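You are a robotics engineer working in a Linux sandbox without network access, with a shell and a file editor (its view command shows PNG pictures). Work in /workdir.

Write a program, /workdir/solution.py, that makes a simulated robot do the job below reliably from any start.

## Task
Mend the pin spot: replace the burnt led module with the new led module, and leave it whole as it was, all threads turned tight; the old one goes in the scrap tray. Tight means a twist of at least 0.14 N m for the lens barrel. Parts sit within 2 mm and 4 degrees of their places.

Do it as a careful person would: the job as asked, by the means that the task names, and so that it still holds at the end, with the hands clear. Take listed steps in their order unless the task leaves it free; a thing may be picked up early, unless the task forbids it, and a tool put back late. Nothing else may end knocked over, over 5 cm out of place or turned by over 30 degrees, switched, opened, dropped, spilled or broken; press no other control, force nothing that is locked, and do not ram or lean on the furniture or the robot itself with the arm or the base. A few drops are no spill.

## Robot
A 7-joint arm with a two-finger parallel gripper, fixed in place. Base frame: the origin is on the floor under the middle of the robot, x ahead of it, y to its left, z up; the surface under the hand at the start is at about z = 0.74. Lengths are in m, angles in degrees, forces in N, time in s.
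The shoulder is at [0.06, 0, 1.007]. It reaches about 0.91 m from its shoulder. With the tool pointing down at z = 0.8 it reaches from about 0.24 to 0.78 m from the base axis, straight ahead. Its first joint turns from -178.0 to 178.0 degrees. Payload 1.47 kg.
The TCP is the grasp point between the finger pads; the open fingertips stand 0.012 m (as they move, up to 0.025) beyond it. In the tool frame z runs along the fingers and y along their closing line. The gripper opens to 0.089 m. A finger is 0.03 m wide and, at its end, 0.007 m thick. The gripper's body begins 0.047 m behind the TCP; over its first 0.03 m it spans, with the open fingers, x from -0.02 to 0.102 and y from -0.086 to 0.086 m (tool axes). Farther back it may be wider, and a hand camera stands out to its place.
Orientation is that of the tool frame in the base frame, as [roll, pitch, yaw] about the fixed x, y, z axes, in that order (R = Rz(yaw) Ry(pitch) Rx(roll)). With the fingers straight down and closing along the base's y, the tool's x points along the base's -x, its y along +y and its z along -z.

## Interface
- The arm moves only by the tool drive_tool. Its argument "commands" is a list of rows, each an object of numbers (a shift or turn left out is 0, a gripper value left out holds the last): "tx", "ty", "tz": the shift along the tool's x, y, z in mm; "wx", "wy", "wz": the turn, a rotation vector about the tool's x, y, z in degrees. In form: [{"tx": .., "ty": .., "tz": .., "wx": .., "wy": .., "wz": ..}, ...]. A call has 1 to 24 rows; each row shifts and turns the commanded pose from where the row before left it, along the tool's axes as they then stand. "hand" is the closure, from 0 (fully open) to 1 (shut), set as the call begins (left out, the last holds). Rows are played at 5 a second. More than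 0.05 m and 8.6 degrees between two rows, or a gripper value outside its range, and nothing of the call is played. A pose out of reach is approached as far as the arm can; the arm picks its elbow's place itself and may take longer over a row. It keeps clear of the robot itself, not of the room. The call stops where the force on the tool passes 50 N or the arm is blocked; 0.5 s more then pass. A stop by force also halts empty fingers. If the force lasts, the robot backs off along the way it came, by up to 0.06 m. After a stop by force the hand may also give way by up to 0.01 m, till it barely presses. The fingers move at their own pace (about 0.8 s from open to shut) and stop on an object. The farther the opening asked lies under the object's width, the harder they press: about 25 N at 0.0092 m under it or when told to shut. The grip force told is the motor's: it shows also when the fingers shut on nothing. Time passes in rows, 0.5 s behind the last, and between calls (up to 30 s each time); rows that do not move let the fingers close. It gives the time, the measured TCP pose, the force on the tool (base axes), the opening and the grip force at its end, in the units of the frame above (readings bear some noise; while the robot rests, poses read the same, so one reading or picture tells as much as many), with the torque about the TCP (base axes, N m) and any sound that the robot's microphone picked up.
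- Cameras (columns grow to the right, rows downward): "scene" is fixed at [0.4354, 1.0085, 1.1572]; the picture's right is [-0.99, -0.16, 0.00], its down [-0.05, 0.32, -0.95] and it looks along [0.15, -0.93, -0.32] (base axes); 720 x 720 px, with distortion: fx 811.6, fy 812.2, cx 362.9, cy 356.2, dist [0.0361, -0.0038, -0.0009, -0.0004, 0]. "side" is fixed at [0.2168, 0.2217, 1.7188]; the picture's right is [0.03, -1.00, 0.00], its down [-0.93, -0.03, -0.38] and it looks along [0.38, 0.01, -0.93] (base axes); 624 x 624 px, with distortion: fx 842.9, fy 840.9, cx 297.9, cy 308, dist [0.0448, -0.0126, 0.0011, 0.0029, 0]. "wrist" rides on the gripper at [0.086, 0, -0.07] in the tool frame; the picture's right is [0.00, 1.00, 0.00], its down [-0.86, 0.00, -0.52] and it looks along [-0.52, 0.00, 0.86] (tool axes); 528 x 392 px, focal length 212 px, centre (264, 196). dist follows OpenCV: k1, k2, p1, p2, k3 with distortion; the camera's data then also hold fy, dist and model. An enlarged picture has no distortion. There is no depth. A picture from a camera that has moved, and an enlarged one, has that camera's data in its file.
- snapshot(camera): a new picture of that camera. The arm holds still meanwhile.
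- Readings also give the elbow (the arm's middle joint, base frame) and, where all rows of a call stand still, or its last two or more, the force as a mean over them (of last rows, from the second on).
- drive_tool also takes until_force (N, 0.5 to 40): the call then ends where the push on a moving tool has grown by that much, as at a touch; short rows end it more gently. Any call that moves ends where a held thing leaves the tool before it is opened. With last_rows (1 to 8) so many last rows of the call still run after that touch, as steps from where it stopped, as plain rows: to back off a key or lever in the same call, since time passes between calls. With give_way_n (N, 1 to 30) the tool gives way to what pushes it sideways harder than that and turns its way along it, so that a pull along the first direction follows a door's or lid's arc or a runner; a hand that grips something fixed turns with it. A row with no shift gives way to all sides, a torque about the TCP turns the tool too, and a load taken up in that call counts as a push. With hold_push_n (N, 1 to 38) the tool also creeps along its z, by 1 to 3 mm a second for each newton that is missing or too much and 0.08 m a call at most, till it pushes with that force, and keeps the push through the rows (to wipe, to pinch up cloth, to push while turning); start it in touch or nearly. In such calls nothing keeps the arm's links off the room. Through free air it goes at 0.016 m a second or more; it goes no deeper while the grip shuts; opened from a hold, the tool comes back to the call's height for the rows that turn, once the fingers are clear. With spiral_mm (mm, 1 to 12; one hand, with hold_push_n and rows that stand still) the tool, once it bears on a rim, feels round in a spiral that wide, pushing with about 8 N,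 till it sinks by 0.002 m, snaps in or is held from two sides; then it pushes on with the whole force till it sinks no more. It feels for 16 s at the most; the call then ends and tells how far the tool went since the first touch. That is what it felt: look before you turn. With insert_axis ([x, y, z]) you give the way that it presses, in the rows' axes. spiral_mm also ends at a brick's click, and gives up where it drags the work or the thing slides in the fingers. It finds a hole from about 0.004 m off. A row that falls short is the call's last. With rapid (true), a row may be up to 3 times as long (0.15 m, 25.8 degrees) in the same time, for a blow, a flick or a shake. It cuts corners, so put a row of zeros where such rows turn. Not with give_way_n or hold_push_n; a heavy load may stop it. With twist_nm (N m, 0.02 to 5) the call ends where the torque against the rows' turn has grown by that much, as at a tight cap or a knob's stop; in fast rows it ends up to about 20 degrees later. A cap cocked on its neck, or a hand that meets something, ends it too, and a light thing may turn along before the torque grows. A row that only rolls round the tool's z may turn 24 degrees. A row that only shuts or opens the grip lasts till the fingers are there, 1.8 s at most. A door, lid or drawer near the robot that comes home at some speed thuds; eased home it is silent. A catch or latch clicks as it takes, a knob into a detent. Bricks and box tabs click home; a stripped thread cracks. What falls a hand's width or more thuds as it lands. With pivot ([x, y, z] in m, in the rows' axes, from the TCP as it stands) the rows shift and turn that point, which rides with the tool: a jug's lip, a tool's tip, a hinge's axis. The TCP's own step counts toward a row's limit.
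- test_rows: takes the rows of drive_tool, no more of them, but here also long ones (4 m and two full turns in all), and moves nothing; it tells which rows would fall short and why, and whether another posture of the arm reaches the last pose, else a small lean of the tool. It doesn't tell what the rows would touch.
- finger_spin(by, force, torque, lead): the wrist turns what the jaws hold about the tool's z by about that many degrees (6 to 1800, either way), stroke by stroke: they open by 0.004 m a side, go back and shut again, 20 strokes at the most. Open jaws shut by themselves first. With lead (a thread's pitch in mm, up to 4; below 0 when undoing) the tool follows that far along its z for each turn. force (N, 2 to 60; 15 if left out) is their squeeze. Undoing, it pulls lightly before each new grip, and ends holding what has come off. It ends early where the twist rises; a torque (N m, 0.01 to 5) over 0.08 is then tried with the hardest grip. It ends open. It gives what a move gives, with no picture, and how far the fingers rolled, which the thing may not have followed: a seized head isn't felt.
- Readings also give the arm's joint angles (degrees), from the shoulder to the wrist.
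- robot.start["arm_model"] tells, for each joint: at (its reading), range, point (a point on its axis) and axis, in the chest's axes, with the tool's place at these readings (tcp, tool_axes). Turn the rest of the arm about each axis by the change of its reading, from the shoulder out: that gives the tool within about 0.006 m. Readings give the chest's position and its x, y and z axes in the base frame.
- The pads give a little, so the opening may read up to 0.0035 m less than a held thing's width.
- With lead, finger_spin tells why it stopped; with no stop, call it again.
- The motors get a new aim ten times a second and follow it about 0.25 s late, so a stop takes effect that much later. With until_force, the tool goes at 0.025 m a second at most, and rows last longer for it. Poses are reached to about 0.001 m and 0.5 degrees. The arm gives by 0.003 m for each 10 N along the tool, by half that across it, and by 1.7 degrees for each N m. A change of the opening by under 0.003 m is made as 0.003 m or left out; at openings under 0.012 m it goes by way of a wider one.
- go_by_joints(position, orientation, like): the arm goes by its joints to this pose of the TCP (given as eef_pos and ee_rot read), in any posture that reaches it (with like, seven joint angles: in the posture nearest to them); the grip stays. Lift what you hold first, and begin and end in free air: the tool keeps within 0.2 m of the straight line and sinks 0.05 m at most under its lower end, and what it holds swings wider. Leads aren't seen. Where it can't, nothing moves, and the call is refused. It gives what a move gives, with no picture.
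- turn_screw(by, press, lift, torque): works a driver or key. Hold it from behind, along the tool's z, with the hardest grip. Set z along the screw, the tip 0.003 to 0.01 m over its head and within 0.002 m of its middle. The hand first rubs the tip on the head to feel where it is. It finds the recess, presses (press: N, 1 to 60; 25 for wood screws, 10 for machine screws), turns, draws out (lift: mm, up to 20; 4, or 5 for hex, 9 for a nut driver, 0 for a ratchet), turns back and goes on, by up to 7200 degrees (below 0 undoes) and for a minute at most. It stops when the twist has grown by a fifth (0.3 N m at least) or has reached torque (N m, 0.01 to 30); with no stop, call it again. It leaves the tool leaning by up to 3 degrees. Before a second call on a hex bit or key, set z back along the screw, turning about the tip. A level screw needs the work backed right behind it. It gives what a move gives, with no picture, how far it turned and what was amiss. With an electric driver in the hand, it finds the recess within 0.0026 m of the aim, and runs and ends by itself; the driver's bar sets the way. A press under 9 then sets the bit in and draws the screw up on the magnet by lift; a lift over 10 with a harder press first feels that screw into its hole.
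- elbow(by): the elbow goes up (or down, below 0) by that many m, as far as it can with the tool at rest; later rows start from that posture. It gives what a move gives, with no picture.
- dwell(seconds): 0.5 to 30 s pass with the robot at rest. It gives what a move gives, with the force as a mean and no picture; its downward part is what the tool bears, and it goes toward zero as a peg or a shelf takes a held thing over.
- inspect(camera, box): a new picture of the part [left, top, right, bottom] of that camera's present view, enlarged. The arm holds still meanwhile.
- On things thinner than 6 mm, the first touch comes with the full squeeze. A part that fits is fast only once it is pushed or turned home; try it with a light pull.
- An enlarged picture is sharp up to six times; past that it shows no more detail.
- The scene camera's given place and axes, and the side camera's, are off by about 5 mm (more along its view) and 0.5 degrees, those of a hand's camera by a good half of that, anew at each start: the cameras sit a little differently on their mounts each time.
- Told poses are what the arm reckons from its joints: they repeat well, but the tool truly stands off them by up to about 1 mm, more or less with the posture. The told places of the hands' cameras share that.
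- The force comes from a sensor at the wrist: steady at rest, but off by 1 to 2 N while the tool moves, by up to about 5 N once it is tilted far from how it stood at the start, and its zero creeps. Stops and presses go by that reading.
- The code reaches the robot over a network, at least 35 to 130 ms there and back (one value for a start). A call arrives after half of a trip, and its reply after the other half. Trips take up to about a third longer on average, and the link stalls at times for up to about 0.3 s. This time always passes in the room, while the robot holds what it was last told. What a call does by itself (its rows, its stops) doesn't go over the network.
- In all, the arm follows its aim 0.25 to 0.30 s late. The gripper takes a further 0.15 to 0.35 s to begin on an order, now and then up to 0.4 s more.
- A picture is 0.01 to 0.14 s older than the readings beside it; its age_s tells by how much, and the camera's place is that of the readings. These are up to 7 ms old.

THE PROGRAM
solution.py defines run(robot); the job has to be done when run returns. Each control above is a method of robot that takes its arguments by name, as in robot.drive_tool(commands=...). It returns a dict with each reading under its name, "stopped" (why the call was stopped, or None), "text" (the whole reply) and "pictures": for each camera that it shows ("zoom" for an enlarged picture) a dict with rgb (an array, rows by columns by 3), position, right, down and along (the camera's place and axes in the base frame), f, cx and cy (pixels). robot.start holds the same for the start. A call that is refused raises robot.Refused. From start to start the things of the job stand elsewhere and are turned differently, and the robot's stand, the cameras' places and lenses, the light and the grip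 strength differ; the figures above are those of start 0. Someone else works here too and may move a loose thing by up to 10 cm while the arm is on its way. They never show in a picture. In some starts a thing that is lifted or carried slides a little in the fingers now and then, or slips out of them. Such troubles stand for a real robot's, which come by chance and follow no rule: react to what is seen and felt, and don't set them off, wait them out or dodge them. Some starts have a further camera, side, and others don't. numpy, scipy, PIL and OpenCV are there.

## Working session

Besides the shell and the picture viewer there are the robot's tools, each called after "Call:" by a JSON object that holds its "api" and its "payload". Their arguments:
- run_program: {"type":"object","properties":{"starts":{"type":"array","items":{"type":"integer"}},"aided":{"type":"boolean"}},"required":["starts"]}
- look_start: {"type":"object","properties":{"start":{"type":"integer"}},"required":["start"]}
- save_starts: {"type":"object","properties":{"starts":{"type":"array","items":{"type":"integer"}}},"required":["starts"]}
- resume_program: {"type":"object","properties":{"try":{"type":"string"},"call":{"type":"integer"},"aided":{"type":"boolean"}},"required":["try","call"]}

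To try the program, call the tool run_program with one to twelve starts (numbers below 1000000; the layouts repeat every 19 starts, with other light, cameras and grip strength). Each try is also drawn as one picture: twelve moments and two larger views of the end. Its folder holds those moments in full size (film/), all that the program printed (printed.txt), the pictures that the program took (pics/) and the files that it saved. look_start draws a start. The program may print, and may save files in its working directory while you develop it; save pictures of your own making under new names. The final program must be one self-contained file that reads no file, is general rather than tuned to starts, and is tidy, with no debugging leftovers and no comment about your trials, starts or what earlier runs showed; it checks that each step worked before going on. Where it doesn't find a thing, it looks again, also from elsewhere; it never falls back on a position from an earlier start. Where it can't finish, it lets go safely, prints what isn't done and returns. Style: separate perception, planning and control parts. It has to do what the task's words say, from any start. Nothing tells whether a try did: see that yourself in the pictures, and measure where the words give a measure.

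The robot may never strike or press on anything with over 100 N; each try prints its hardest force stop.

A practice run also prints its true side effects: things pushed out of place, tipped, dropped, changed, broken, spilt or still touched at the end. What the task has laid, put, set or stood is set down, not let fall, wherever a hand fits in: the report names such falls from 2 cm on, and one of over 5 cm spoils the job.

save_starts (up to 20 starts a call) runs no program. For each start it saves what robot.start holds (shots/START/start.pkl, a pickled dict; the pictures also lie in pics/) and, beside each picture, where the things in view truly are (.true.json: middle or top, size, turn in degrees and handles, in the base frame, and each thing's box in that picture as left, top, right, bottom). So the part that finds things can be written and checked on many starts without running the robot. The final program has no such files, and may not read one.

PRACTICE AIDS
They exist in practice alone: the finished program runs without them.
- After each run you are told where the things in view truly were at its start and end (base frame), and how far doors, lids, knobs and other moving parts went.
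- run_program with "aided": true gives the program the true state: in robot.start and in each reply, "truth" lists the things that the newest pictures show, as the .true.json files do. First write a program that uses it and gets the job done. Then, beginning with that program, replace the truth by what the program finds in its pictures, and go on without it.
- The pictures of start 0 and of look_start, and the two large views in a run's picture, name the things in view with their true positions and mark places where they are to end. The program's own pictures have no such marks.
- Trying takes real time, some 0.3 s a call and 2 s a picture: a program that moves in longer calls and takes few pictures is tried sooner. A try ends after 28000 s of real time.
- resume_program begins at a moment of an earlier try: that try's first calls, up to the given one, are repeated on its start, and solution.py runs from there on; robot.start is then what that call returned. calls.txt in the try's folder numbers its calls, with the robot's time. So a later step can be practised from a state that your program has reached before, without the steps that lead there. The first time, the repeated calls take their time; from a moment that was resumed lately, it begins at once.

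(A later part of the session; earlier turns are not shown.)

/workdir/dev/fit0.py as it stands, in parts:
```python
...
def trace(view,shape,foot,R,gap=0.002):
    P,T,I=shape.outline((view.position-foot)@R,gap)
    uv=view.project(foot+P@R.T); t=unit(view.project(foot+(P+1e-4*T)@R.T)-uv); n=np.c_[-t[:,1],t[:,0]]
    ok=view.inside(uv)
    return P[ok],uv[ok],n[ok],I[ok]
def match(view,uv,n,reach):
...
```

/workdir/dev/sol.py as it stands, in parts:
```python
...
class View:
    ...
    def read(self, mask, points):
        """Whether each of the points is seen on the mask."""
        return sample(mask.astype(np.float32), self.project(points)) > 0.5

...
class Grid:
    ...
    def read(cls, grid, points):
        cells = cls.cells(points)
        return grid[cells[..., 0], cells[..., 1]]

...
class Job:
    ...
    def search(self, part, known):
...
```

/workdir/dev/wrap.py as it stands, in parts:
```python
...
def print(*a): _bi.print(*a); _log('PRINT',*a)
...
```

View /workdir/runs/015_start3/film.png

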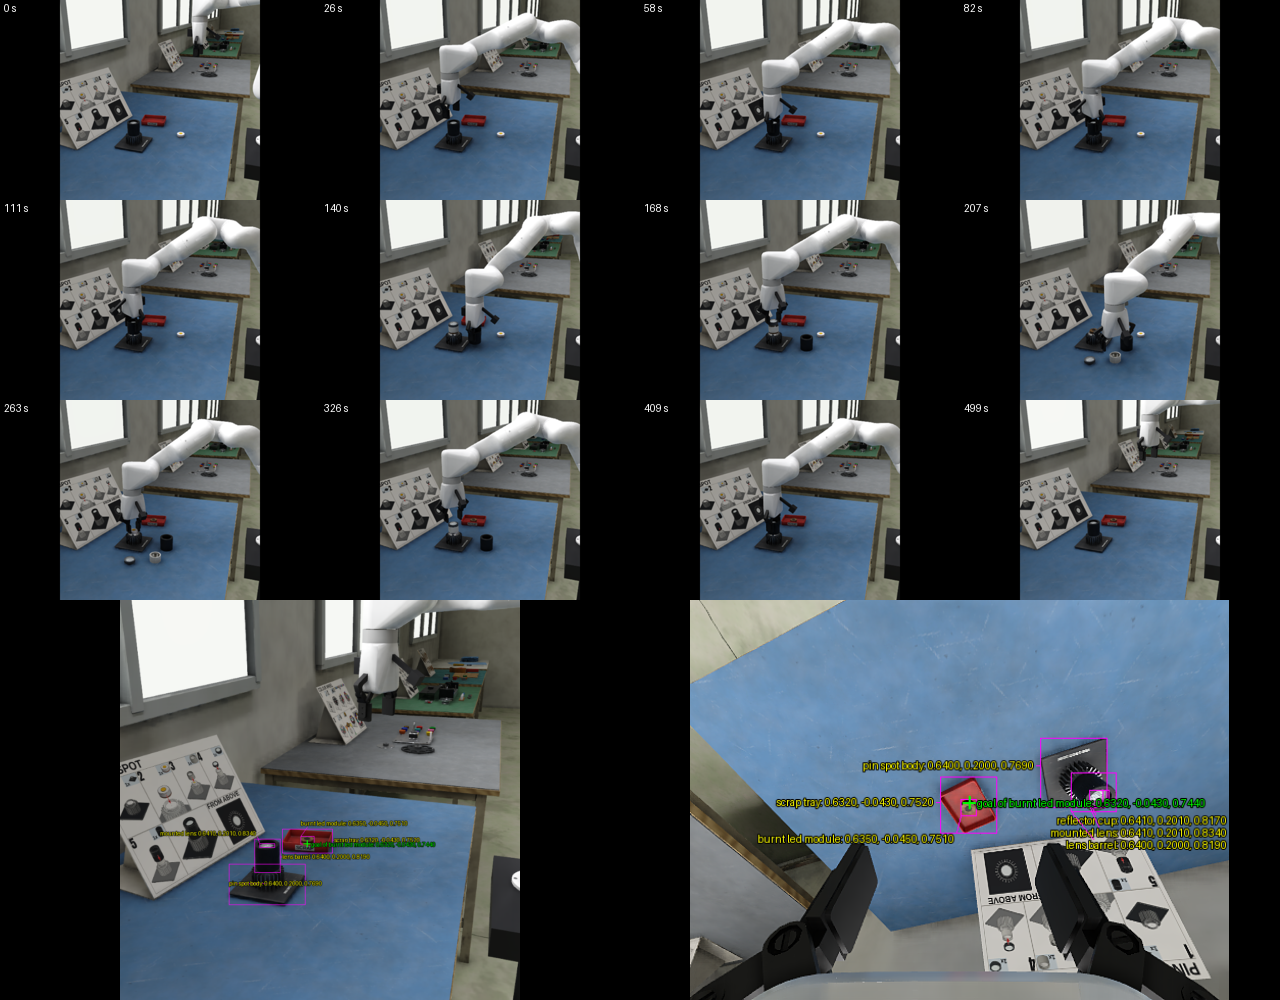

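```bash
cd /workdir; n=$(grep -n "PRINT Trying" runs/015_start3/trace.txt | head -1 | cut -d: -f1); sed -n "$((n-12)),$((n+45))p" runs/015_start3/trace.txt | cut -c1-210
```

```text
203 follow_route<travel<survey 11 {'hand': 0.0} 330.3 [0.449, 0.0007, 1.1103] [179.7, 0.1, 159.9] F [-0.5, 0.2, 0.2] Tz 0.02 w 0.0889 0.0   J [16.5, -17.4, -13.5, 110.7, -3.8, 86.1, -156.1]
205 follow_route<travel<survey 10 {'hand': 0.0} 333.1 [0.5703, 0.2412, 1.089] [-179.8, -0.2, 175.1] F [-0.9, 0.7, -0.2] Tz 0.01 w 0.0889 0.1   J [26.6, 19.0, -1.7, 72.4, 0.5, 88.8, -150.1]
   MAP 8 lamp [0.6402 0.2008 0.7402] tray [ 0.635  -0.045   0.7402] parts ['lens', 'burnt', 'new', 'reflector', 'mounted'] strays [[0.694, -0.414], [0.311, -0.51]]
207 follow_route<travel<look_at 11 {'hand': 0.0} 337.1 [0.4904, 0.195, 0.8403] [-180.0, 0.3, 134.4] F [-0.9, 0.2, 0.4] Tz 0.02 w 0.0889 0.2   J [27.7, 10.7, -3.3, 126.4, 0.6, 42.7, -110.4]
   FIT 33 check<locate<put_together BARREL_SHAPE q 0.81 [0.4902 0.1953 0.74  ] tilt 0.1 off [ 0.2 -0.3  0.1] rel [  0.8   0.  100.3]
209 follow_route<travel<pick 4 {'hand': 0.21} 339.0 [0.4904, 0.1953, 0.8203] [-180.0, 0.3, 134.5] F [-0.8, 0.6, 0.6] Tz 0.01 w 0.0699 0.1   J [32.0, 13.2, -7.6, 127.1, 2.4, 39.7, -111.7]
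210 pick<put_together 9 {'until_force': 5} 341.4 [0.4905, 0.195, 0.7791] [-180.0, 0.2, 134.5] F [-0.5, 0.3, 0.1] Tz 0.01 w 0.0699 0.0   J [31.1, 18.5, -6.6, 128.0, 3.4, 33.5, -112.4]
211 pick<put_together 1 {'hand': 0.62} 342.9 [0.4904, 0.1952, 0.7791] [179.9, 0.0, 134.5] F [-0.7, 0.3, 0.6] Tz 0.01 w 0.0521 27.8   J [30.9, 18.5, -6.4, 128.0, 3.8, 33.5, -112.8]
212 pick<put_together 4 {'until_force': 6} 344.3 [0.4911, 0.1956, 0.7914] [179.8, 0.0, 134.5] F [-0.7, 0.3, -0.4] Tz 0.01 w 0.0521 27.9   J [30.9, 16.9, -6.5, 127.8, 3.3, 35.3, -112.5]
      TRUE lens barrel [0.491, 0.195, 0.78] foot 0.752 yaw -91.0 tilt 0
213 follow_route<travel<approach 13  346.1 [0.5716, 0.1821, 0.8817] [-180.0, -0.2, 136.0] F [-0.5, 0.4, -0.3] Tz 0.0 w 0.0338 0.0 stopped in row 6: the held thing left the tool; the commanded pose is   J [25.9,
      TRUE lens barrel [0.548, 0.191, 0.768] foot 0.74 yaw -94.0 tilt 0
PRINT Trying again: the part slipped out of the fingers.
214 recover<put_together 8  348.3 [0.5718, 0.1822, 0.8821] [179.9, -0.1, 136.0] F [-0.7, 0.5, 0.2] Tz 0.01 w 0.0338 0.1   J [25.9, 19.0, -7.0, 107.1, 2.9, 54.1, -118.4]
215 recover<put_together 1 {'hand': 0.28} 349.5 [0.5718, 0.1822, 0.8821] [179.9, -0.1, 136.0] F [-0.7, 0.6, 0.2] Tz 0.01 w 0.0638 0.1   J [25.9, 19.0, -7.0, 107.1, 2.9, 54.1, -118.4]
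216 recover<put_together 6 {'until_force': 8} 351.4 [0.5716, 0.1823, 0.9125] [179.9, -0.1, 136.0] F [-0.5, 0.3, 0.1] Tz 0.0 w 0.0638 0.1   J [25.7, 16.8, -6.8, 104.9, 2.5, 58.4, -118.1]
217 follow_route<travel<survey 9 {'hand': 0.0} 353.8 [0.4493, -0.0007, 1.1103] [179.9, -0.1, 160.0] F [-1.0, 0.5, 0.4] Tz 0.01 w 0.0889 0.0   J [17.4, -17.2, -14.4, 110.4, -4.1, 86.4, -156.1]
219 follow_route<travel<survey 10 {'hand': 0.0} 356.7 [0.5697, 0.2403, 1.0907] [-179.9, 0.1, 175.2] F [-0.8, 0.4, 0.2] Tz 0.01 w 0.0889 0.0   J [27.4, 18.6, -2.8, 72.7, 0.8, 88.7, -150.5]
   MAP 9 lamp [0.6402 0.2008 0.7402] tray [ 0.635  -0.045   0.7402] parts ['burnt', 'new', 'reflector', 'mounted'] strays [[0.547, 0.19], [0.693, -0.415], [0.307, -0.509]]
221 follow_route<travel<look_at 7 {'hand': 0.0} 360.0 [0.5467, 0.1898, 0.8607] [-179.9, 0.2, 171.5] F [-0.9, 0.8, 0.1] Tz 0.02 w 0.0889 0.0   J [26.8, 17.1, -5.8, 113.7, 2.1, 49.2, -151.6]
223 follow_route<travel<look_at 24 {'hand': 0.0} 365.6 [0.5472, 0.1895, 0.8605] [-179.9, 0.0, 60.5] F [-0.9, 0.6, 0.2] Tz 0.01 w 0.0889 0.0   J [40.4, 18.2, -20.6, 113.4, 8.4, 49.9, -45.1]
224 follow_route<travel<look_at 3 {'hand': 0.0} 366.8 [0.5471, 0.1897, 0.8606] [-179.9, 0.0, 51.2] F [-0.4, 0.6, 0.1] Tz 0.01 w 0.0889 0.1   J [41.4, 18.4, -21.6, 113.4, 8.9, 49.9, -36.2]
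   FIT 34 examine<search<locate BARREL_SHAPE q 0.76 [0.548  0.1907 0.74  ] tilt 0.2 off [ 1.1  0.5 -0.2] rel [  1.3   0.3 120.6]
226 follow_route<travel<pick 23 {'hand': 0.21} 375.1 [0.5476, 0.1903, 0.8211] [-179.7, 0.2, 151.0] F [-0.7, 0.3, -0.2] Tz 0.01 w 0.0699 0.0   J [27.4, 21.3, -6.3, 115.0, 2.8, 44.0, -131.5]
227 pick<put_together 9 {'until_force': 5} 377.5 [0.548, 0.1904, 0.7805] [-179.8, 0.2, 151.5] F [-0.7, 0.6, 0.3] Tz 0.01 w 0.0699 0.0   J [26.6, 25.9, -5.4, 115.9, 3.2, 38.4, -132.2]
228 pick<put_together 1 {'hand': 0.62} 378.7 [0.5481, 0.1904, 0.7807] [179.9, -0.1, 151.5] F [-0.9, 0.9, 0.7] Tz 0.01 w 0.0536 28.1   J [26.2, 25.8, -5.1, 115.9, 3.8, 38.3, -132.8]
      TRUE lens barrel [0.547, 0.19, 0.768] foot 0.74 yaw -94.0 tilt 0
229 pick<put_together 4 {'until_force': 6} 380.1 [0.5481, 0.1902, 0.7923] [179.9, -0.1, 151.5] F [-0.9, 0.4, -0.8] Tz 0.02 w 0.0536 27.9   J [26.1, 24.5, -5.1, 115.7, 3.5, 40.0, -132.7]
      TRUE lens barrel [0.548, 0.19, 0.779] foot 0.752 yaw -94.0 tilt 0
230 follow_route<travel<approach 12  383.2 [0.6817, 0.1642, 0.8998] [-179.9, -0.2, 139.4] F [-1.1, 0.7, -1.4] Tz 0.02 w 0.0536 27.9   J [21.0, 38.3, -9.1, 74.3, 6.3, 68.1, -128.0]
      TRUE lens barrel [0.681, 0.164, 0.887] foot 0.859 yaw -106.0 tilt 0
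      TRUE lens barrel [0.681, 0.164, 0.888] foot 0.86 yaw -106.0 tilt 0
   FIT 35 sight_lamp<insert<put_together STACK q 0.24 [0.641  0.2007 0.7402] tilt 0.0 off [ 0.8 -0.   0. ] rel [ 54.1   1.5 159.8]
   FIT 36 sight_lamp<insert<put_together STACK q 0.69 [0.6409 0.2009 0.7402] tilt 0.0 off [0.7 0.2 0. ] rel [ 54.3   1.6 159.8]
232 follow_route<travel<insert 3  384.7 [0.6401, 0.2001, 0.8925] [179.9, -0.3, 139.0] F [-0.9, 0.5, -0.8] Tz 0.01 w 0.0536 27.6   J [25.3, 31.9, -8.3, 85.8, 5.3, 62.7, -123.2]
      TRUE lens barrel [0.64, 0.2, 0.88] foot 0.852 yaw -106.0 tilt 0
   FIT 37 look_at_load<insert<put_together BARREL_SHAPE q 0.72 [0.6399 0.2003 0.8518] tilt 0.3 off [-0.  -0.2 -0. ] rel [ 0.1 -0.  40.7]
234 insert<put_together 2  386.0 [0.6403, 0.2, 0.8926] [179.9, -0.3, 139.0] F [-1.0, 0.5, -0.6] Tz 0.01 w 0.0536 27.6   J [25.3, 31.9, -8.3, 85.7, 5.3, 62.8, -123.2]
235 insert<put_together 3  387.2 [0.64, 0.2013, 0.8874] [-179.9, 0.1, 139.0] F [-1.4, 0.3, -0.5] Tz 0.02 w 0.0536 28.3   J [25.6, 32.2, -8.3, 86.2, 4.8, 62.0, -122.7]
      TRUE lens barrel [0.64, 0.201, 0.874] foot 0.847 yaw -106.0 tilt 0
236 insert<put_together 18 {'until_force': 4.0} 391.6 [0.6402, 0.2004, 0.8376] [180.0, 0.0, 139.0] F [-1.1, 0.9, 0.4] Tz 0.0 w 0.0536 28.2 stopped in row 18: the force on the tool changed by as much as was ask 
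      TRUE lens barrel [0.64, 0.2, 0.825] foot 0.797 yaw -106.0 tilt 0
237 release<insert<put_together 1 {'hand': 0.27} 392.9 [0.6402, 0.2004, 0.8376] [180.0, 0.0, 139.0] F [-0.8, 0.9, 0.1] Tz 0.02 w 0.065 0.0   J [26.4, 35.7, -9.3, 89.3, 6.5, 55.5, -123.8]
238 release<insert<put_together 4  394.4 [0.6405, 0.2005, 0.8822] [180.0, 0.1, 139.0] F [-1.1, 0.7, 0.1] Tz 0.01 w 0.065 0.0   J [26.2, 32.5, -9.2, 86.7, 5.6, 61.2, -123.2]
239 follow_route<travel<look_at 4 {'hand': 0.0} 395.8 [0.64, 0.2004, 0.8979] [180.0, 0.0, 139.0] F [-1.0, 0.5, 0.4] Tz 0.02 w 0.0889 0.0   J [26.0, 31.6, -9.0, 85.5, 5.2, 63.3, -123.0]
   FIT 38 check<locate<put_together BARREL_SHAPE q 0.80 [0.64   0.2006 0.7969] tilt 0.0 off [-0.2  0.2  0. ] rel [  0.2   0.1 101. ]
241 follow_route<travel<look_at 2 {'hand': 0.0} 397.1 [0.6401, 0.2004, 0.898] [180.0, 0.1, 139.0] F [-0.8, 0.5, 0.4] Tz 0.01 w 0.0889 0.2   J [26.0, 31.6, -9.0, 85.5, 5.2, 63.3, -123.0]
   FIT 39 check<locate<screw_tight BARREL_SHAPE q 0.77 [0.6401 0.2005 0.7971] tilt 0.1 off [ 0.2 -0.1  0.1] rel [  0.2   0.1 100.9]
243 follow_route<travel<take_barrel 6 {'hand': 0.24} 399.2 [0.6406, 0.2015, 0.8777] [-179.8, 0.0, 179.4] F [-0.7, 0.5, 0.0] Tz 0.01 w 0.068 0.0   J [19.9, 32.7, -0.9, 86.8, 0.4, 60.6, -160.4]
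244 take_barrel<screw_tight<close_lamp 9 {'until_force': 5} 401.7 [0.6404, 0.2012, 0.837] [-179.8, 0.0, 179.3] F [-0.8, 0.5, 0.3] Tz 0.02 w 0.068 0.1   J [19.5, 35.5, -0.5, 89.2, 0.1, 55.4, -160.2]
245 turn_barrel<screw_tight<close_lamp 1 {'hand': 0.62} 403.1 [0.6406, 0.2007, 0.8377] [179.7, -0.1, 179.2] F [-0.7, -0.9, 0.8] Tz 0.0 w 0.0521 28.0   J [19.2, 35.4, -0.3, 89.2, 0.6, 55.4, -160.6]
      TRUE mounted lens [0.641, 0.2, 0.834] foot 0.824 yaw -80.0 tilt 0
246 turn_barrel<screw_tight<close_lamp 8 {'twist_nm': 0.12} 405.4 [0.6395, 0.2004, 0.837] [179.8, 0.0, 58.7] F [-2.6, -2.7, 1.2] Tz 0.03 w 0.0521 27.6   J [36.2, 37.2, -21.7, 89.5, 15.4, 56.2, -48.8]
      TRUE mounted lens [0.641, 0.201, 0.834] foot 0.824 yaw -80.0 tilt 0
      TRUE lens barrel [0.64, 0.2, 0.824] foot 0.796 yaw 133.0 tilt 0
247 turn_back<screw_tight<close_lamp 11 {'hand': 0.26} 408.8 [0.6404, 0.2009, 0.837] [180.0, 0.0, 179.2] F [-0.7, 0.5, -0.1] Tz 0.01 w 0.0657 0.0   J [19.5, 35.4, -0.5, 89.4, 0.4, 55.2, -160.4]
248 turn_barrel<screw_tight<close_lamp 1 {'hand': 0.62} 410.2 [0.6403, 0.2008, 0.837] [180.0, 0.0, 179.1] F [-0.7, 0.2, 0.1] Tz 0.02 w 0.0524 28.0   J [19.5, 35.4, -0.6, 89.4, 0.5, 55.2, -160.4]
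249 turn_barrel<screw_tight<close_lamp 8 {'twist_nm': 0.12} 412.4 [0.6398, 0.2007, 0.8362] [-180.0, -0.1, 58.7] F [-3.0, -1.5, 1.1] Tz 0.04 w 0.0524 27.8   J [35.9, 37.3, -21.5, 89.3, 15.5, 56.2, -48.9]
```

Call:
{"api": "run_program", "payload": {"starts": [8,10,11,13,14,15,16,17,2,19,20,21], "aided": true}}

```text
start 8: the program ran to its end; ended at 456 s after 276 calls; force stops 0; side effects: none; picture: runs/016_start8/film.png
truly, at the start (base frame, m): new led module middle [0.511, 0.068, 0.747], turned -105.0 degrees; reflector cup middle [0.59, 0.2, 0.817], turned -90.0 degrees; mounted lens middle [0.59, 0.2, 0.834], turned -90.0 degrees; lens barrel middle [0.59, 0.2, 0.819], turned -90.0 degrees; burnt led module middle [0.59, 0.2, 0.801], turned -90.0 degrees; scrap top [0.647, -0.039, 0.744], turned 71.0 degrees; pin spot body middle [0.59, 0.2, 0.769], turned -90.0 degrees
truly, at the end (base frame, m): new led module middle [0.59, 0.2, 0.801], turned -112.0 degrees; reflector cup middle [0.591, 0.201, 0.817], turned -99.0 degrees; mounted lens middle [0.591, 0.201, 0.834], turned -90.0 degrees; lens barrel middle [0.59, 0.2, 0.819], turned -99.0 degrees; burnt led module middle [0.645, -0.04, 0.751], turned -84.0 degrees; scrap top [0.647, -0.039, 0.744], turned 71.0 degrees; scrap tray middle [0.647, -0.039, 0.752], turned 71.0 degrees; pin spot body middle [0.59, 0.2, 0.769], turned -90.0 degrees
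The pin spot is mended and the burnt led module is in the scrap tray.

start 10: the program ran to its end; ended at 471 s after 284 calls; force stops 0; side effects: none; picture: runs/016_start10/film.png
truly, at the start (base frame, m): new led module middle [0.444, -0.009, 0.747], turned -1.0 degrees; reflector cup middle [0.59, 0.15, 0.817], turned -90.0 degrees; mounted lens middle [0.59, 0.15, 0.834], turned -90.0 degrees; lens barrel middle [0.59, 0.15, 0.819], turned -90.0 degrees; burnt led module middle [0.59, 0.15, 0.801], turned -90.0 degrees; scrap top [0.579, -0.035, 0.744], turned -18.0 degrees
truly, at the end (base frame, m): new led module middle [0.59, 0.15, 0.801], turned 8.0 degrees; reflector cup middle [0.59, 0.151, 0.817], turned -90.0 degrees; mounted lens middle [0.591, 0.151, 0.834], turned -90.0 degrees; lens barrel middle [0.59, 0.15, 0.819], turned -88.0 degrees; burnt led module middle [0.574, -0.039, 0.751], turned -130.0 degrees; scrap top [0.579, -0.035, 0.744], turned -18.0 degrees; scrap tray middle [0.579, -0.035, 0.752], turned -18.0 degrees; pin spot body middle [0.59, 0.15, 0.769], turned -90.0 degrees
The pin spot is mended and the burnt led module is in the scrap tray.

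start 11: the program ran to its end; ended at 452 s after 272 calls; force stops 0; side effects: none; picture: runs/016_start11/film.png
truly, at the start (base frame, m): new led module middle [0.636, 0.046, 0.747], turned -162.0 degrees; reflector cup middle [0.59, 0.2, 0.817], turned -90.0 degrees; mounted lens middle [0.59, 0.2, 0.834], turned -90.0 degrees; lens barrel middle [0.59, 0.2, 0.819], turned -90.0 degrees; burnt led module middle [0.59, 0.2, 0.801], turned -90.0 degrees; scrap top [0.61, -0.09, 0.744], turned -102.0 degrees; pin spot body middle [0.59, 0.2, 0.769], turned -90.0 degrees
truly, at the end (base frame, m): new led module middle [0.59, 0.201, 0.801], turned -167.0 degrees; reflector cup middle [0.59, 0.201, 0.817], turned -100.0 degrees; mounted lens middle [0.59, 0.201, 0.834], turned -90.0 degrees; lens barrel middle [0.59, 0.2, 0.819], turned -96.0 degrees; burnt led module middle [0.611, -0.095, 0.751], turned -80.0 degrees; scrap top [0.61, -0.09, 0.744], turned -102.0 degrees; scrap tray middle [0.61, -0.09, 0.752], turned -102.0 degrees; pin spot body middle [0.59, 0.2, 0.769], turned -90.0 degrees
The pin spot is mended and the burnt led module is in the scrap tray.

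start 13: the program ran to its end; ended at 502 s after 294 calls; force stops 0; side effects: none; picture: runs/016_start13/film.png
truly, at the start (base frame, m): new led module middle [0.704, -0.023, 0.747], turned -83.0 degrees; reflector cup middle [0.64, 0.1, 0.817], turned -90.0 degrees; mounted lens middle [0.64, 0.1, 0.834], turned -90.0 degrees; lens barrel middle [0.64, 0.1, 0.819], turned -90.0 degrees; burnt led module middle [0.64, 0.1, 0.801], turned -90.0 degrees; scrap top [0.542, -0.097, 0.744], turned 90.0 degrees; pin spot body middle [0.64, 0.1, 0.769], turned -90.0 degrees; scrap tray middle [0.542, -0.097, 0.752], turned 90.0 degrees
truly, at the end (base frame, m): new led module middle [0.64, 0.1, 0.801], turned -81.0 degrees; reflector cup middle [0.64, 0.101, 0.817], turned -95.0 degrees; mounted lens middle [0.64, 0.101, 0.834], turned -80.0 degrees; lens barrel middle [0.64, 0.1, 0.819], turned 44.0 degrees; burnt led module middle [0.54, -0.099, 0.751], turned -82.0 degrees; scrap top [0.542, -0.097, 0.744], turned 90.0 degrees; scrap tray middle [0.542, -0.097, 0.752], turned 90.0 degrees; pin spot body middle [0.64, 0.1, 0.769], turned -90.0 degrees
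The pin spot is mended and the burnt led module is in the scrap tray.

start 14: the program ran to its end; ended at 460 s after 277 calls; force stops 0; side effects: none; picture: runs/016_start14/film.png
truly, at the start (base frame, m): new led module middle [0.443, -0.032, 0.747], turned 29.0 degrees; reflector cup middle [0.59, 0.1, 0.817], turned -90.0 degrees; mounted lens middle [0.59, 0.1, 0.834], turned -90.0 degrees; lens barrel middle [0.59, 0.1, 0.819], turned -90.0 degrees; burnt led module middle [0.59, 0.1, 0.801], turned -90.0 degrees; scrap top [0.616, -0.062, 0.744], turned 156.0 degrees; scrap tray middle [0.616, -0.062, 0.752], turned 156.0 degrees; pin spot body middle [0.59, 0.1, 0.769], turned -90.0 degrees
truly, at the end (base frame, m): new led module middle [0.59, 0.101, 0.801], turned 24.0 degrees; reflector cup middle [0.59, 0.1, 0.817], turned -100.0 degrees; mounted lens middle [0.59, 0.1, 0.834], turned -90.0 degrees; lens barrel middle [0.59, 0.1, 0.819], turned -90.0 degrees; burnt led module middle [0.615, -0.065, 0.751], turned -137.0 degrees; scrap top [0.616, -0.062, 0.744], turned 156.0 degrees; pin spot body middle [0.59, 0.1, 0.769], turned -90.0 degrees; scrap tray middle [0.616, -0.062, 0.752], turned 156.0 degrees
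The pin spot is mended and the burnt led module is in the scrap tray.

start 15: the program ran to its end; ended at 452 s after 280 calls; force stops 0; side effects: none; picture: runs/016_start15/film.png
truly, at the start (base frame, m): new led module middle [0.433, -0.003, 0.747], turned -19.0 degrees; reflector cup middle [0.59, 0.15, 0.817], turned -90.0 degrees; mounted lens middle [0.59, 0.15, 0.834], turned -90.0 degrees; lens barrel middle [0.59, 0.15, 0.819], turned -90.0 degrees; burnt led module middle [0.59, 0.15, 0.801], turned -90.0 degrees; scrap top [0.612, -0.109, 0.744], turned -117.0 degrees; pin spot body middle [0.59, 0.15, 0.769], turned -90.0 degrees; scrap tray middle [0.612, -0.109, 0.752], turned -117.0 degrees
truly, at the end (base frame, m): new led module middle [0.59, 0.151, 0.801], turned -22.0 degrees; reflector cup middle [0.59, 0.151, 0.817], turned -89.0 degrees; mounted lens middle [0.59, 0.151, 0.834], turned -89.0 degrees; lens barrel middle [0.59, 0.15, 0.819], turned -89.0 degrees; burnt led module middle [0.61, -0.115, 0.751], turned -87.0 degrees; scrap top [0.612, -0.109, 0.744], turned -117.0 degrees; pin spot body middle [0.59, 0.15, 0.769], turned -90.0 degrees; scrap tray middle [0.612, -0.109, 0.752], turned -117.0 degrees
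The pin spot is mended and the burnt led module is in the scrap tray.

start 16: the program ran to its end; ended at 443 s after 275 calls; force stops 0; side effects: none; picture: runs/016_start16/film.png
truly, at the start (base frame, m): new led module middle [0.669, 0.111, 0.747], turned -100.0 degrees; reflector cup middle [0.59, 0.25, 0.817], turned -90.0 degrees; mounted lens middle [0.59, 0.25, 0.834], turned -90.0 degrees; lens barrel middle [0.59, 0.25, 0.819], turned -90.0 degrees; burnt led module middle [0.59, 0.25, 0.801], turned -90.0 degrees; scrap top [0.528, 0.117, 0.744], turned 1.0 degrees; pin spot body middle [0.59, 0.25, 0.769], turned -90.0 degrees; scrap tray middle [0.528, 0.117, 0.752], turned 1.0 degrees
truly, at the end (base frame, m): new led module middle [0.59, 0.251, 0.801], turned -95.0 degrees; reflector cup middle [0.59, 0.251, 0.817], turned -90.0 degrees; mounted lens middle [0.59, 0.25, 0.834], turned -90.0 degrees; lens barrel middle [0.59, 0.25, 0.819], turned -90.0 degrees; burnt led module middle [0.53, 0.116, 0.751], turned -102.0 degrees; scrap top [0.528, 0.117, 0.744], turned 1.0 degrees; scrap tray middle [0.528, 0.117, 0.752], turned 1.0 degrees
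The pin spot is mended and the burnt led module is in the scrap tray.

start 17: the program ran to its end; ended at 619 s after 359 calls; force stops 0; side effects: none; picture: runs/016_start17/film.png
truly, at the start (base frame, m): new led module middle [0.534, 0.147, 0.747], turned 143.0 degrees; reflector cup middle [0.64, 0.25, 0.817], turned -90.0 degrees; mounted lens middle [0.64, 0.25, 0.834], turned -90.0 degrees; lens barrel middle [0.64, 0.25, 0.819], turned -90.0 degrees; burnt led module middle [0.64, 0.25, 0.801], turned -90.0 degrees; scrap top [0.659, 0.056, 0.744], turned 153.0 degrees; scrap tray middle [0.659, 0.056, 0.752], turned 153.0 degrees; pin spot body middle [0.64, 0.25, 0.769], turned -90.0 degrees
truly, at the end (base frame, m): new led module middle [0.64, 0.251, 0.801], turned 146.0 degrees; reflector cup middle [0.64, 0.251, 0.817], turned 38.0 degrees; mounted lens middle [0.64, 0.251, 0.834], turned -90.0 degrees; lens barrel middle [0.64, 0.25, 0.819], turned -89.0 degrees; burnt led module middle [0.66, 0.055, 0.751], turned -138.0 degrees; scrap top [0.659, 0.056, 0.744], turned 153.0 degrees; scrap tray middle [0.659, 0.056, 0.752], turned 153.0 degrees
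Trying again: the part slipped out of the fingers.
The pin spot is mended and the burnt led module is in the scrap tray.

start 2: the program ran to its end; ended at 460 s after 284 calls; force stops 0; side effects: none; picture: runs/016_start2/film.png
truly, at the start (base frame, m): new led module middle [0.508, -0.077, 0.747], turned 150.0 degrees; reflector cup middle [0.64, 0.15, 0.817], turned -90.0 degrees; mounted lens middle [0.64, 0.15, 0.834], turned -90.0 degrees; lens barrel middle [0.64, 0.15, 0.819], turned -90.0 degrees; burnt led module middle [0.64, 0.15, 0.801], turned -90.0 degrees; scrap top [0.639, -0.045, 0.744], turned -93.0 degrees; pin spot body middle [0.64, 0.15, 0.769], turned -90.0 degrees; scrap tray middle [0.639, -0.045, 0.752], turned -93.0 degrees; pin spot leaflet middle [0.858, 0.253, 0.873], turned -80.0 degrees
truly, at the end (base frame, m): new led module middle [0.64, 0.151, 0.801], turned 154.0 degrees; reflector cup middle [0.64, 0.151, 0.817], turned -90.0 degrees; mounted lens middle [0.641, 0.151, 0.834], turned -90.0 degrees; lens barrel middle [0.64, 0.15, 0.819], turned 32.0 degrees; burnt led module middle [0.64, -0.049, 0.751], turned -79.0 degrees; scrap top [0.639, -0.045, 0.744], turned -93.0 degrees; scrap tray middle [0.639, -0.045, 0.752], turned -93.0 degrees; pin spot body middle [0.64, 0.15, 0.769], turned -90.0 degrees
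The pin spot is mended and the burnt led module is in the scrap tray.

start 19: the program ran to its end; ended at 460 s after 285 calls; force stops 0; side effects: none; picture: runs/016_start19/film.png
truly, at the start (base frame, m): new led module middle [0.529, 0.096, 0.747], turned -49.0 degrees; reflector cup middle [0.59, 0.3, 0.817], turned -90.0 degrees; mounted lens middle [0.59, 0.3, 0.834], turned -90.0 degrees; lens barrel middle [0.59, 0.3, 0.819], turned -90.0 degrees; burnt led module middle [0.59, 0.3, 0.801], turned -90.0 degrees; scrap top [0.658, 0.006, 0.744], turned -106.0 degrees; scrap tray middle [0.658, 0.006, 0.752], turned -106.0 degrees; pin spot body middle [0.59, 0.3, 0.769], turned -90.0 degrees
truly, at the end (base frame, m): new led module middle [0.59, 0.301, 0.801], turned -51.0 degrees; reflector cup middle [0.59, 0.301, 0.817], turned -90.0 degrees; mounted lens middle [0.59, 0.301, 0.834], turned -80.0 degrees; lens barrel middle [0.59, 0.3, 0.819], turned 23.0 degrees; burnt led module middle [0.66, 0.005, 0.751], turned -89.0 degrees; scrap top [0.658, 0.006, 0.744], turned -106.0 degrees; scrap tray middle [0.658, 0.006, 0.752], turned -106.0 degrees
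The pin spot is mended and the burnt led module is in the scrap tray.

start 20: the program ran to its end; ended at 494 s after 292 calls; force stops 0; side effects: none; picture: runs/016_start20/film.png
truly, at the start (base frame, m): new led module middle [0.583, -0.032, 0.747], turned 159.0 degrees; reflector cup middle [0.64, 0.15, 0.817], turned -90.0 degrees; mounted lens middle [0.64, 0.15, 0.834], turned -90.0 degrees; lens barrel middle [0.64, 0.15, 0.819], turned -90.0 degrees; burnt led module middle [0.64, 0.15, 0.801], turned -90.0 degrees; scrap top [0.709, -0.035, 0.744], turned -96.0 degrees
truly, at the end (base frame, m): new led module middle [0.64, 0.15, 0.801], turned 164.0 degrees; reflector cup middle [0.64, 0.15, 0.817], turned -91.0 degrees; mounted lens middle [0.64, 0.151, 0.834], turned -90.0 degrees; lens barrel middle [0.64, 0.15, 0.819], turned -89.0 degrees; burnt led module middle [0.71, -0.035, 0.751], turned -77.0 degrees; scrap top [0.709, -0.035, 0.744], turned -96.0 degrees; pin spot body middle [0.64, 0.15, 0.769], turned -90.0 degrees; scrap tray middle [0.709, -0.035, 0.752], turned -96.0 degrees
The pin spot is mended and the burnt led module is in the scrap tray.

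start 21: the program ran to its end; ended at 448 s after 278 calls; force stops 0; side effects: none; picture: runs/016_start21/film.png
truly, at the start (base frame, m): new led module middle [0.508, -0.077, 0.747], turned 150.0 degrees; reflector cup middle [0.64, 0.15, 0.817], turned -90.0 degrees; mounted lens middle [0.64, 0.15, 0.834], turned -90.0 degrees; lens barrel middle [0.64, 0.15, 0.819], turned -90.0 degrees; burnt led module middle [0.64, 0.15, 0.801], turned -90.0 degrees; scrap top [0.639, -0.045, 0.744], turned -93.0 degrees; scrap tray middle [0.639, -0.045, 0.752], turned -93.0 degrees; pin spot body middle [0.64, 0.15, 0.769], turned -90.0 degrees
truly, at the end (base frame, m): new led module middle [0.64, 0.151, 0.801], turned 154.0 degrees; reflector cup middle [0.641, 0.151, 0.817], turned -90.0 degrees; mounted lens middle [0.641, 0.151, 0.834], turned -89.0 degrees; lens barrel middle [0.64, 0.15, 0.819], turned -82.0 degrees; burnt led module middle [0.64, -0.045, 0.751], turned -79.0 degrees; scrap top [0.639, -0.045, 0.744], turned -93.0 degrees; scrap tray middle [0.639, -0.045, 0.752], turned -93.0 degrees; pin spot body middle [0.64, 0.15, 0.769], turned -90.0 degrees
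The pin spot is mended and the burnt led module is in the scrap tray.
```

```bash
cd /workdir; cat > dev/summ.py <<'E'
import sys,glob,re,os
import numpy as np
for d in sorted(glob.glob(f'/workdir/runs/{sys.argv[1]}_*'),key=lambda s:int(s.split('start')[1])):
    T=open(d+'/trace.txt').read().split('\n')
    tw=[float(re.search(r'Tz (\S+)',l).group(1)) for l in T if ' tighten<' in l]
    q={}
    for l in T:
        m=re.match(r'\s+FIT \d+ (\w+)\S* (\w+) q (\S+)',l)
        if m: q.setdefault(m.group(1),[]).append(float(m.group(3)))
    sl=q.get('sight_lamp',[])
    ex=[re.search(r"\['.*'\]",l).group(0)[:90] for l in T if re.match(r'\d+ ',l) and re.search(r"\['.*'\]",l)]
    print(os.path.basename(d),'twist max %.2f n%d'%(max(tw or [0]),len(tw)),'nudge',sum('give_way_n' in l for l in T),'spiral',sum('spiral_mm' in l for l in T),
      'exam',len(q.get('examine',[])),'minq',{k[:8]:min(v) for k,v in q.items() if k not in('sight_lamp','examine')},'maps',sum(l.strip().startswith('MAP') for l in T),[l[6:60] for l in T if l.startswith('PRINT') and 'mended' not in l],set(ex) or '', 'TB' if any('Traceback' in l for l in T) else '')
E
python dev/summ.py 016; python dev/summ.py 015
```

```text
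016_start2 twist max 0.50 n11 nudge 0 spiral 0 exam 0 minq {'calibrat': 0.73, 'check': 0.74, 'look_at_': 0.66} maps 10 []  
016_start8 twist max 0.35 n7 nudge 1 spiral 0 exam 0 minq {'calibrat': 0.75, 'check': 0.8, 'look_at_': 0.71} maps 10 []  
016_start10 twist max 0.54 n10 nudge 1 spiral 0 exam 1 minq {'calibrat': 0.74, 'check': 0.06, 'look_at_': 0.64} maps 10 []  
016_start11 twist max 0.46 n4 nudge 0 spiral 0 exam 0 minq {'calibrat': 0.67, 'check': 0.69, 'look_at_': 0.64} maps 10 []  
016_start13 twist max 0.37 n7 nudge 0 spiral 0 exam 2 minq {'calibrat': 0.7, 'check': 0.06, 'look_at_': 0.67} maps 11 []  
016_start14 twist max 0.82 n9 nudge 0 spiral 0 exam 0 minq {'calibrat': 0.69, 'check': 0.7, 'look_at_': 0.59} maps 10 []  
016_start15 twist max 0.56 n11 nudge 1 spiral 0 exam 0 minq {'calibrat': 0.66, 'check': 0.7, 'look_at_': 0.61} maps 10 []  
016_start16 twist max 0.31 n7 nudge 0 spiral 0 exam 0 minq {'calibrat': 0.72, 'check': 0.77, 'look_at_': 0.64} maps 10 []  
016_start17 twist max 0.48 n14 nudge 2 spiral 1 exam 4 minq {'calibrat': 0.71, 'check': 0.71, 'look_at_': 0.51} maps 11 ['Trying again: the part slipped out of the fingers.'] {"['the tool went since the first touch: [0.0002, -0.0005, -0.0037]']"} 
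016_start19 twist max 0.49 n11 nudge 0 spiral 0 exam 0 minq {'calibrat': 0.7, 'check': 0.67, 'look_at_': 0.6} maps 10 []  
016_start20 twist max 0.41 n9 nudge 0 spiral 0 exam 2 minq {'calibrat': 0.7, 'check': 0.05, 'look_at_': 0.65} maps 11 []  
016_start21 twist max 0.53 n10 nudge 0 spiral 0 exam 0 minq {'calibrat': 0.7, 'check': 0.77, 'look_at_': 0.68} maps 10 []  
015_start3 twist max 0.67 n9 nudge 0 spiral 0 exam 1 minq {'calibrat': 0.63, 'check': 0.7, 'look_at_': 0.59} maps 11 ['Trying again: the part slipped out of the fingers.']  
015_start4 twist max 0.49 n4 nudge 0 spiral 0 exam 0 minq {'calibrat': 0.75, 'check': 0.75, 'look_at_': 0.67} maps 10 []  
015_start5 twist max 0.45 n9 nudge 0 spiral 0 exam 0 minq {'calibrat': 0.67, 'check': 0.67, 'look_at_': 0.6} maps 10 []  
015_start7 twist max 0.48 n9 nudge 0 spiral 0 exam 0 minq {'calibrat': 0.73, 'check': 0.75, 'look_at_': 0.64} maps 10 []  
015_start9 twist max 0.32 n10 nudge 0 spiral 0 exam 0 minq {'calibrat': 0.72, 'check': 0.71, 'look_at_': 0.65} maps 10 []  
015_start18 twist max 0.30 n9 nudge 0 spiral 0 exam 0 minq {'calibrat': 0.67, 'check': 0.71, 'look_at_': 0.66} maps 10 []  
```

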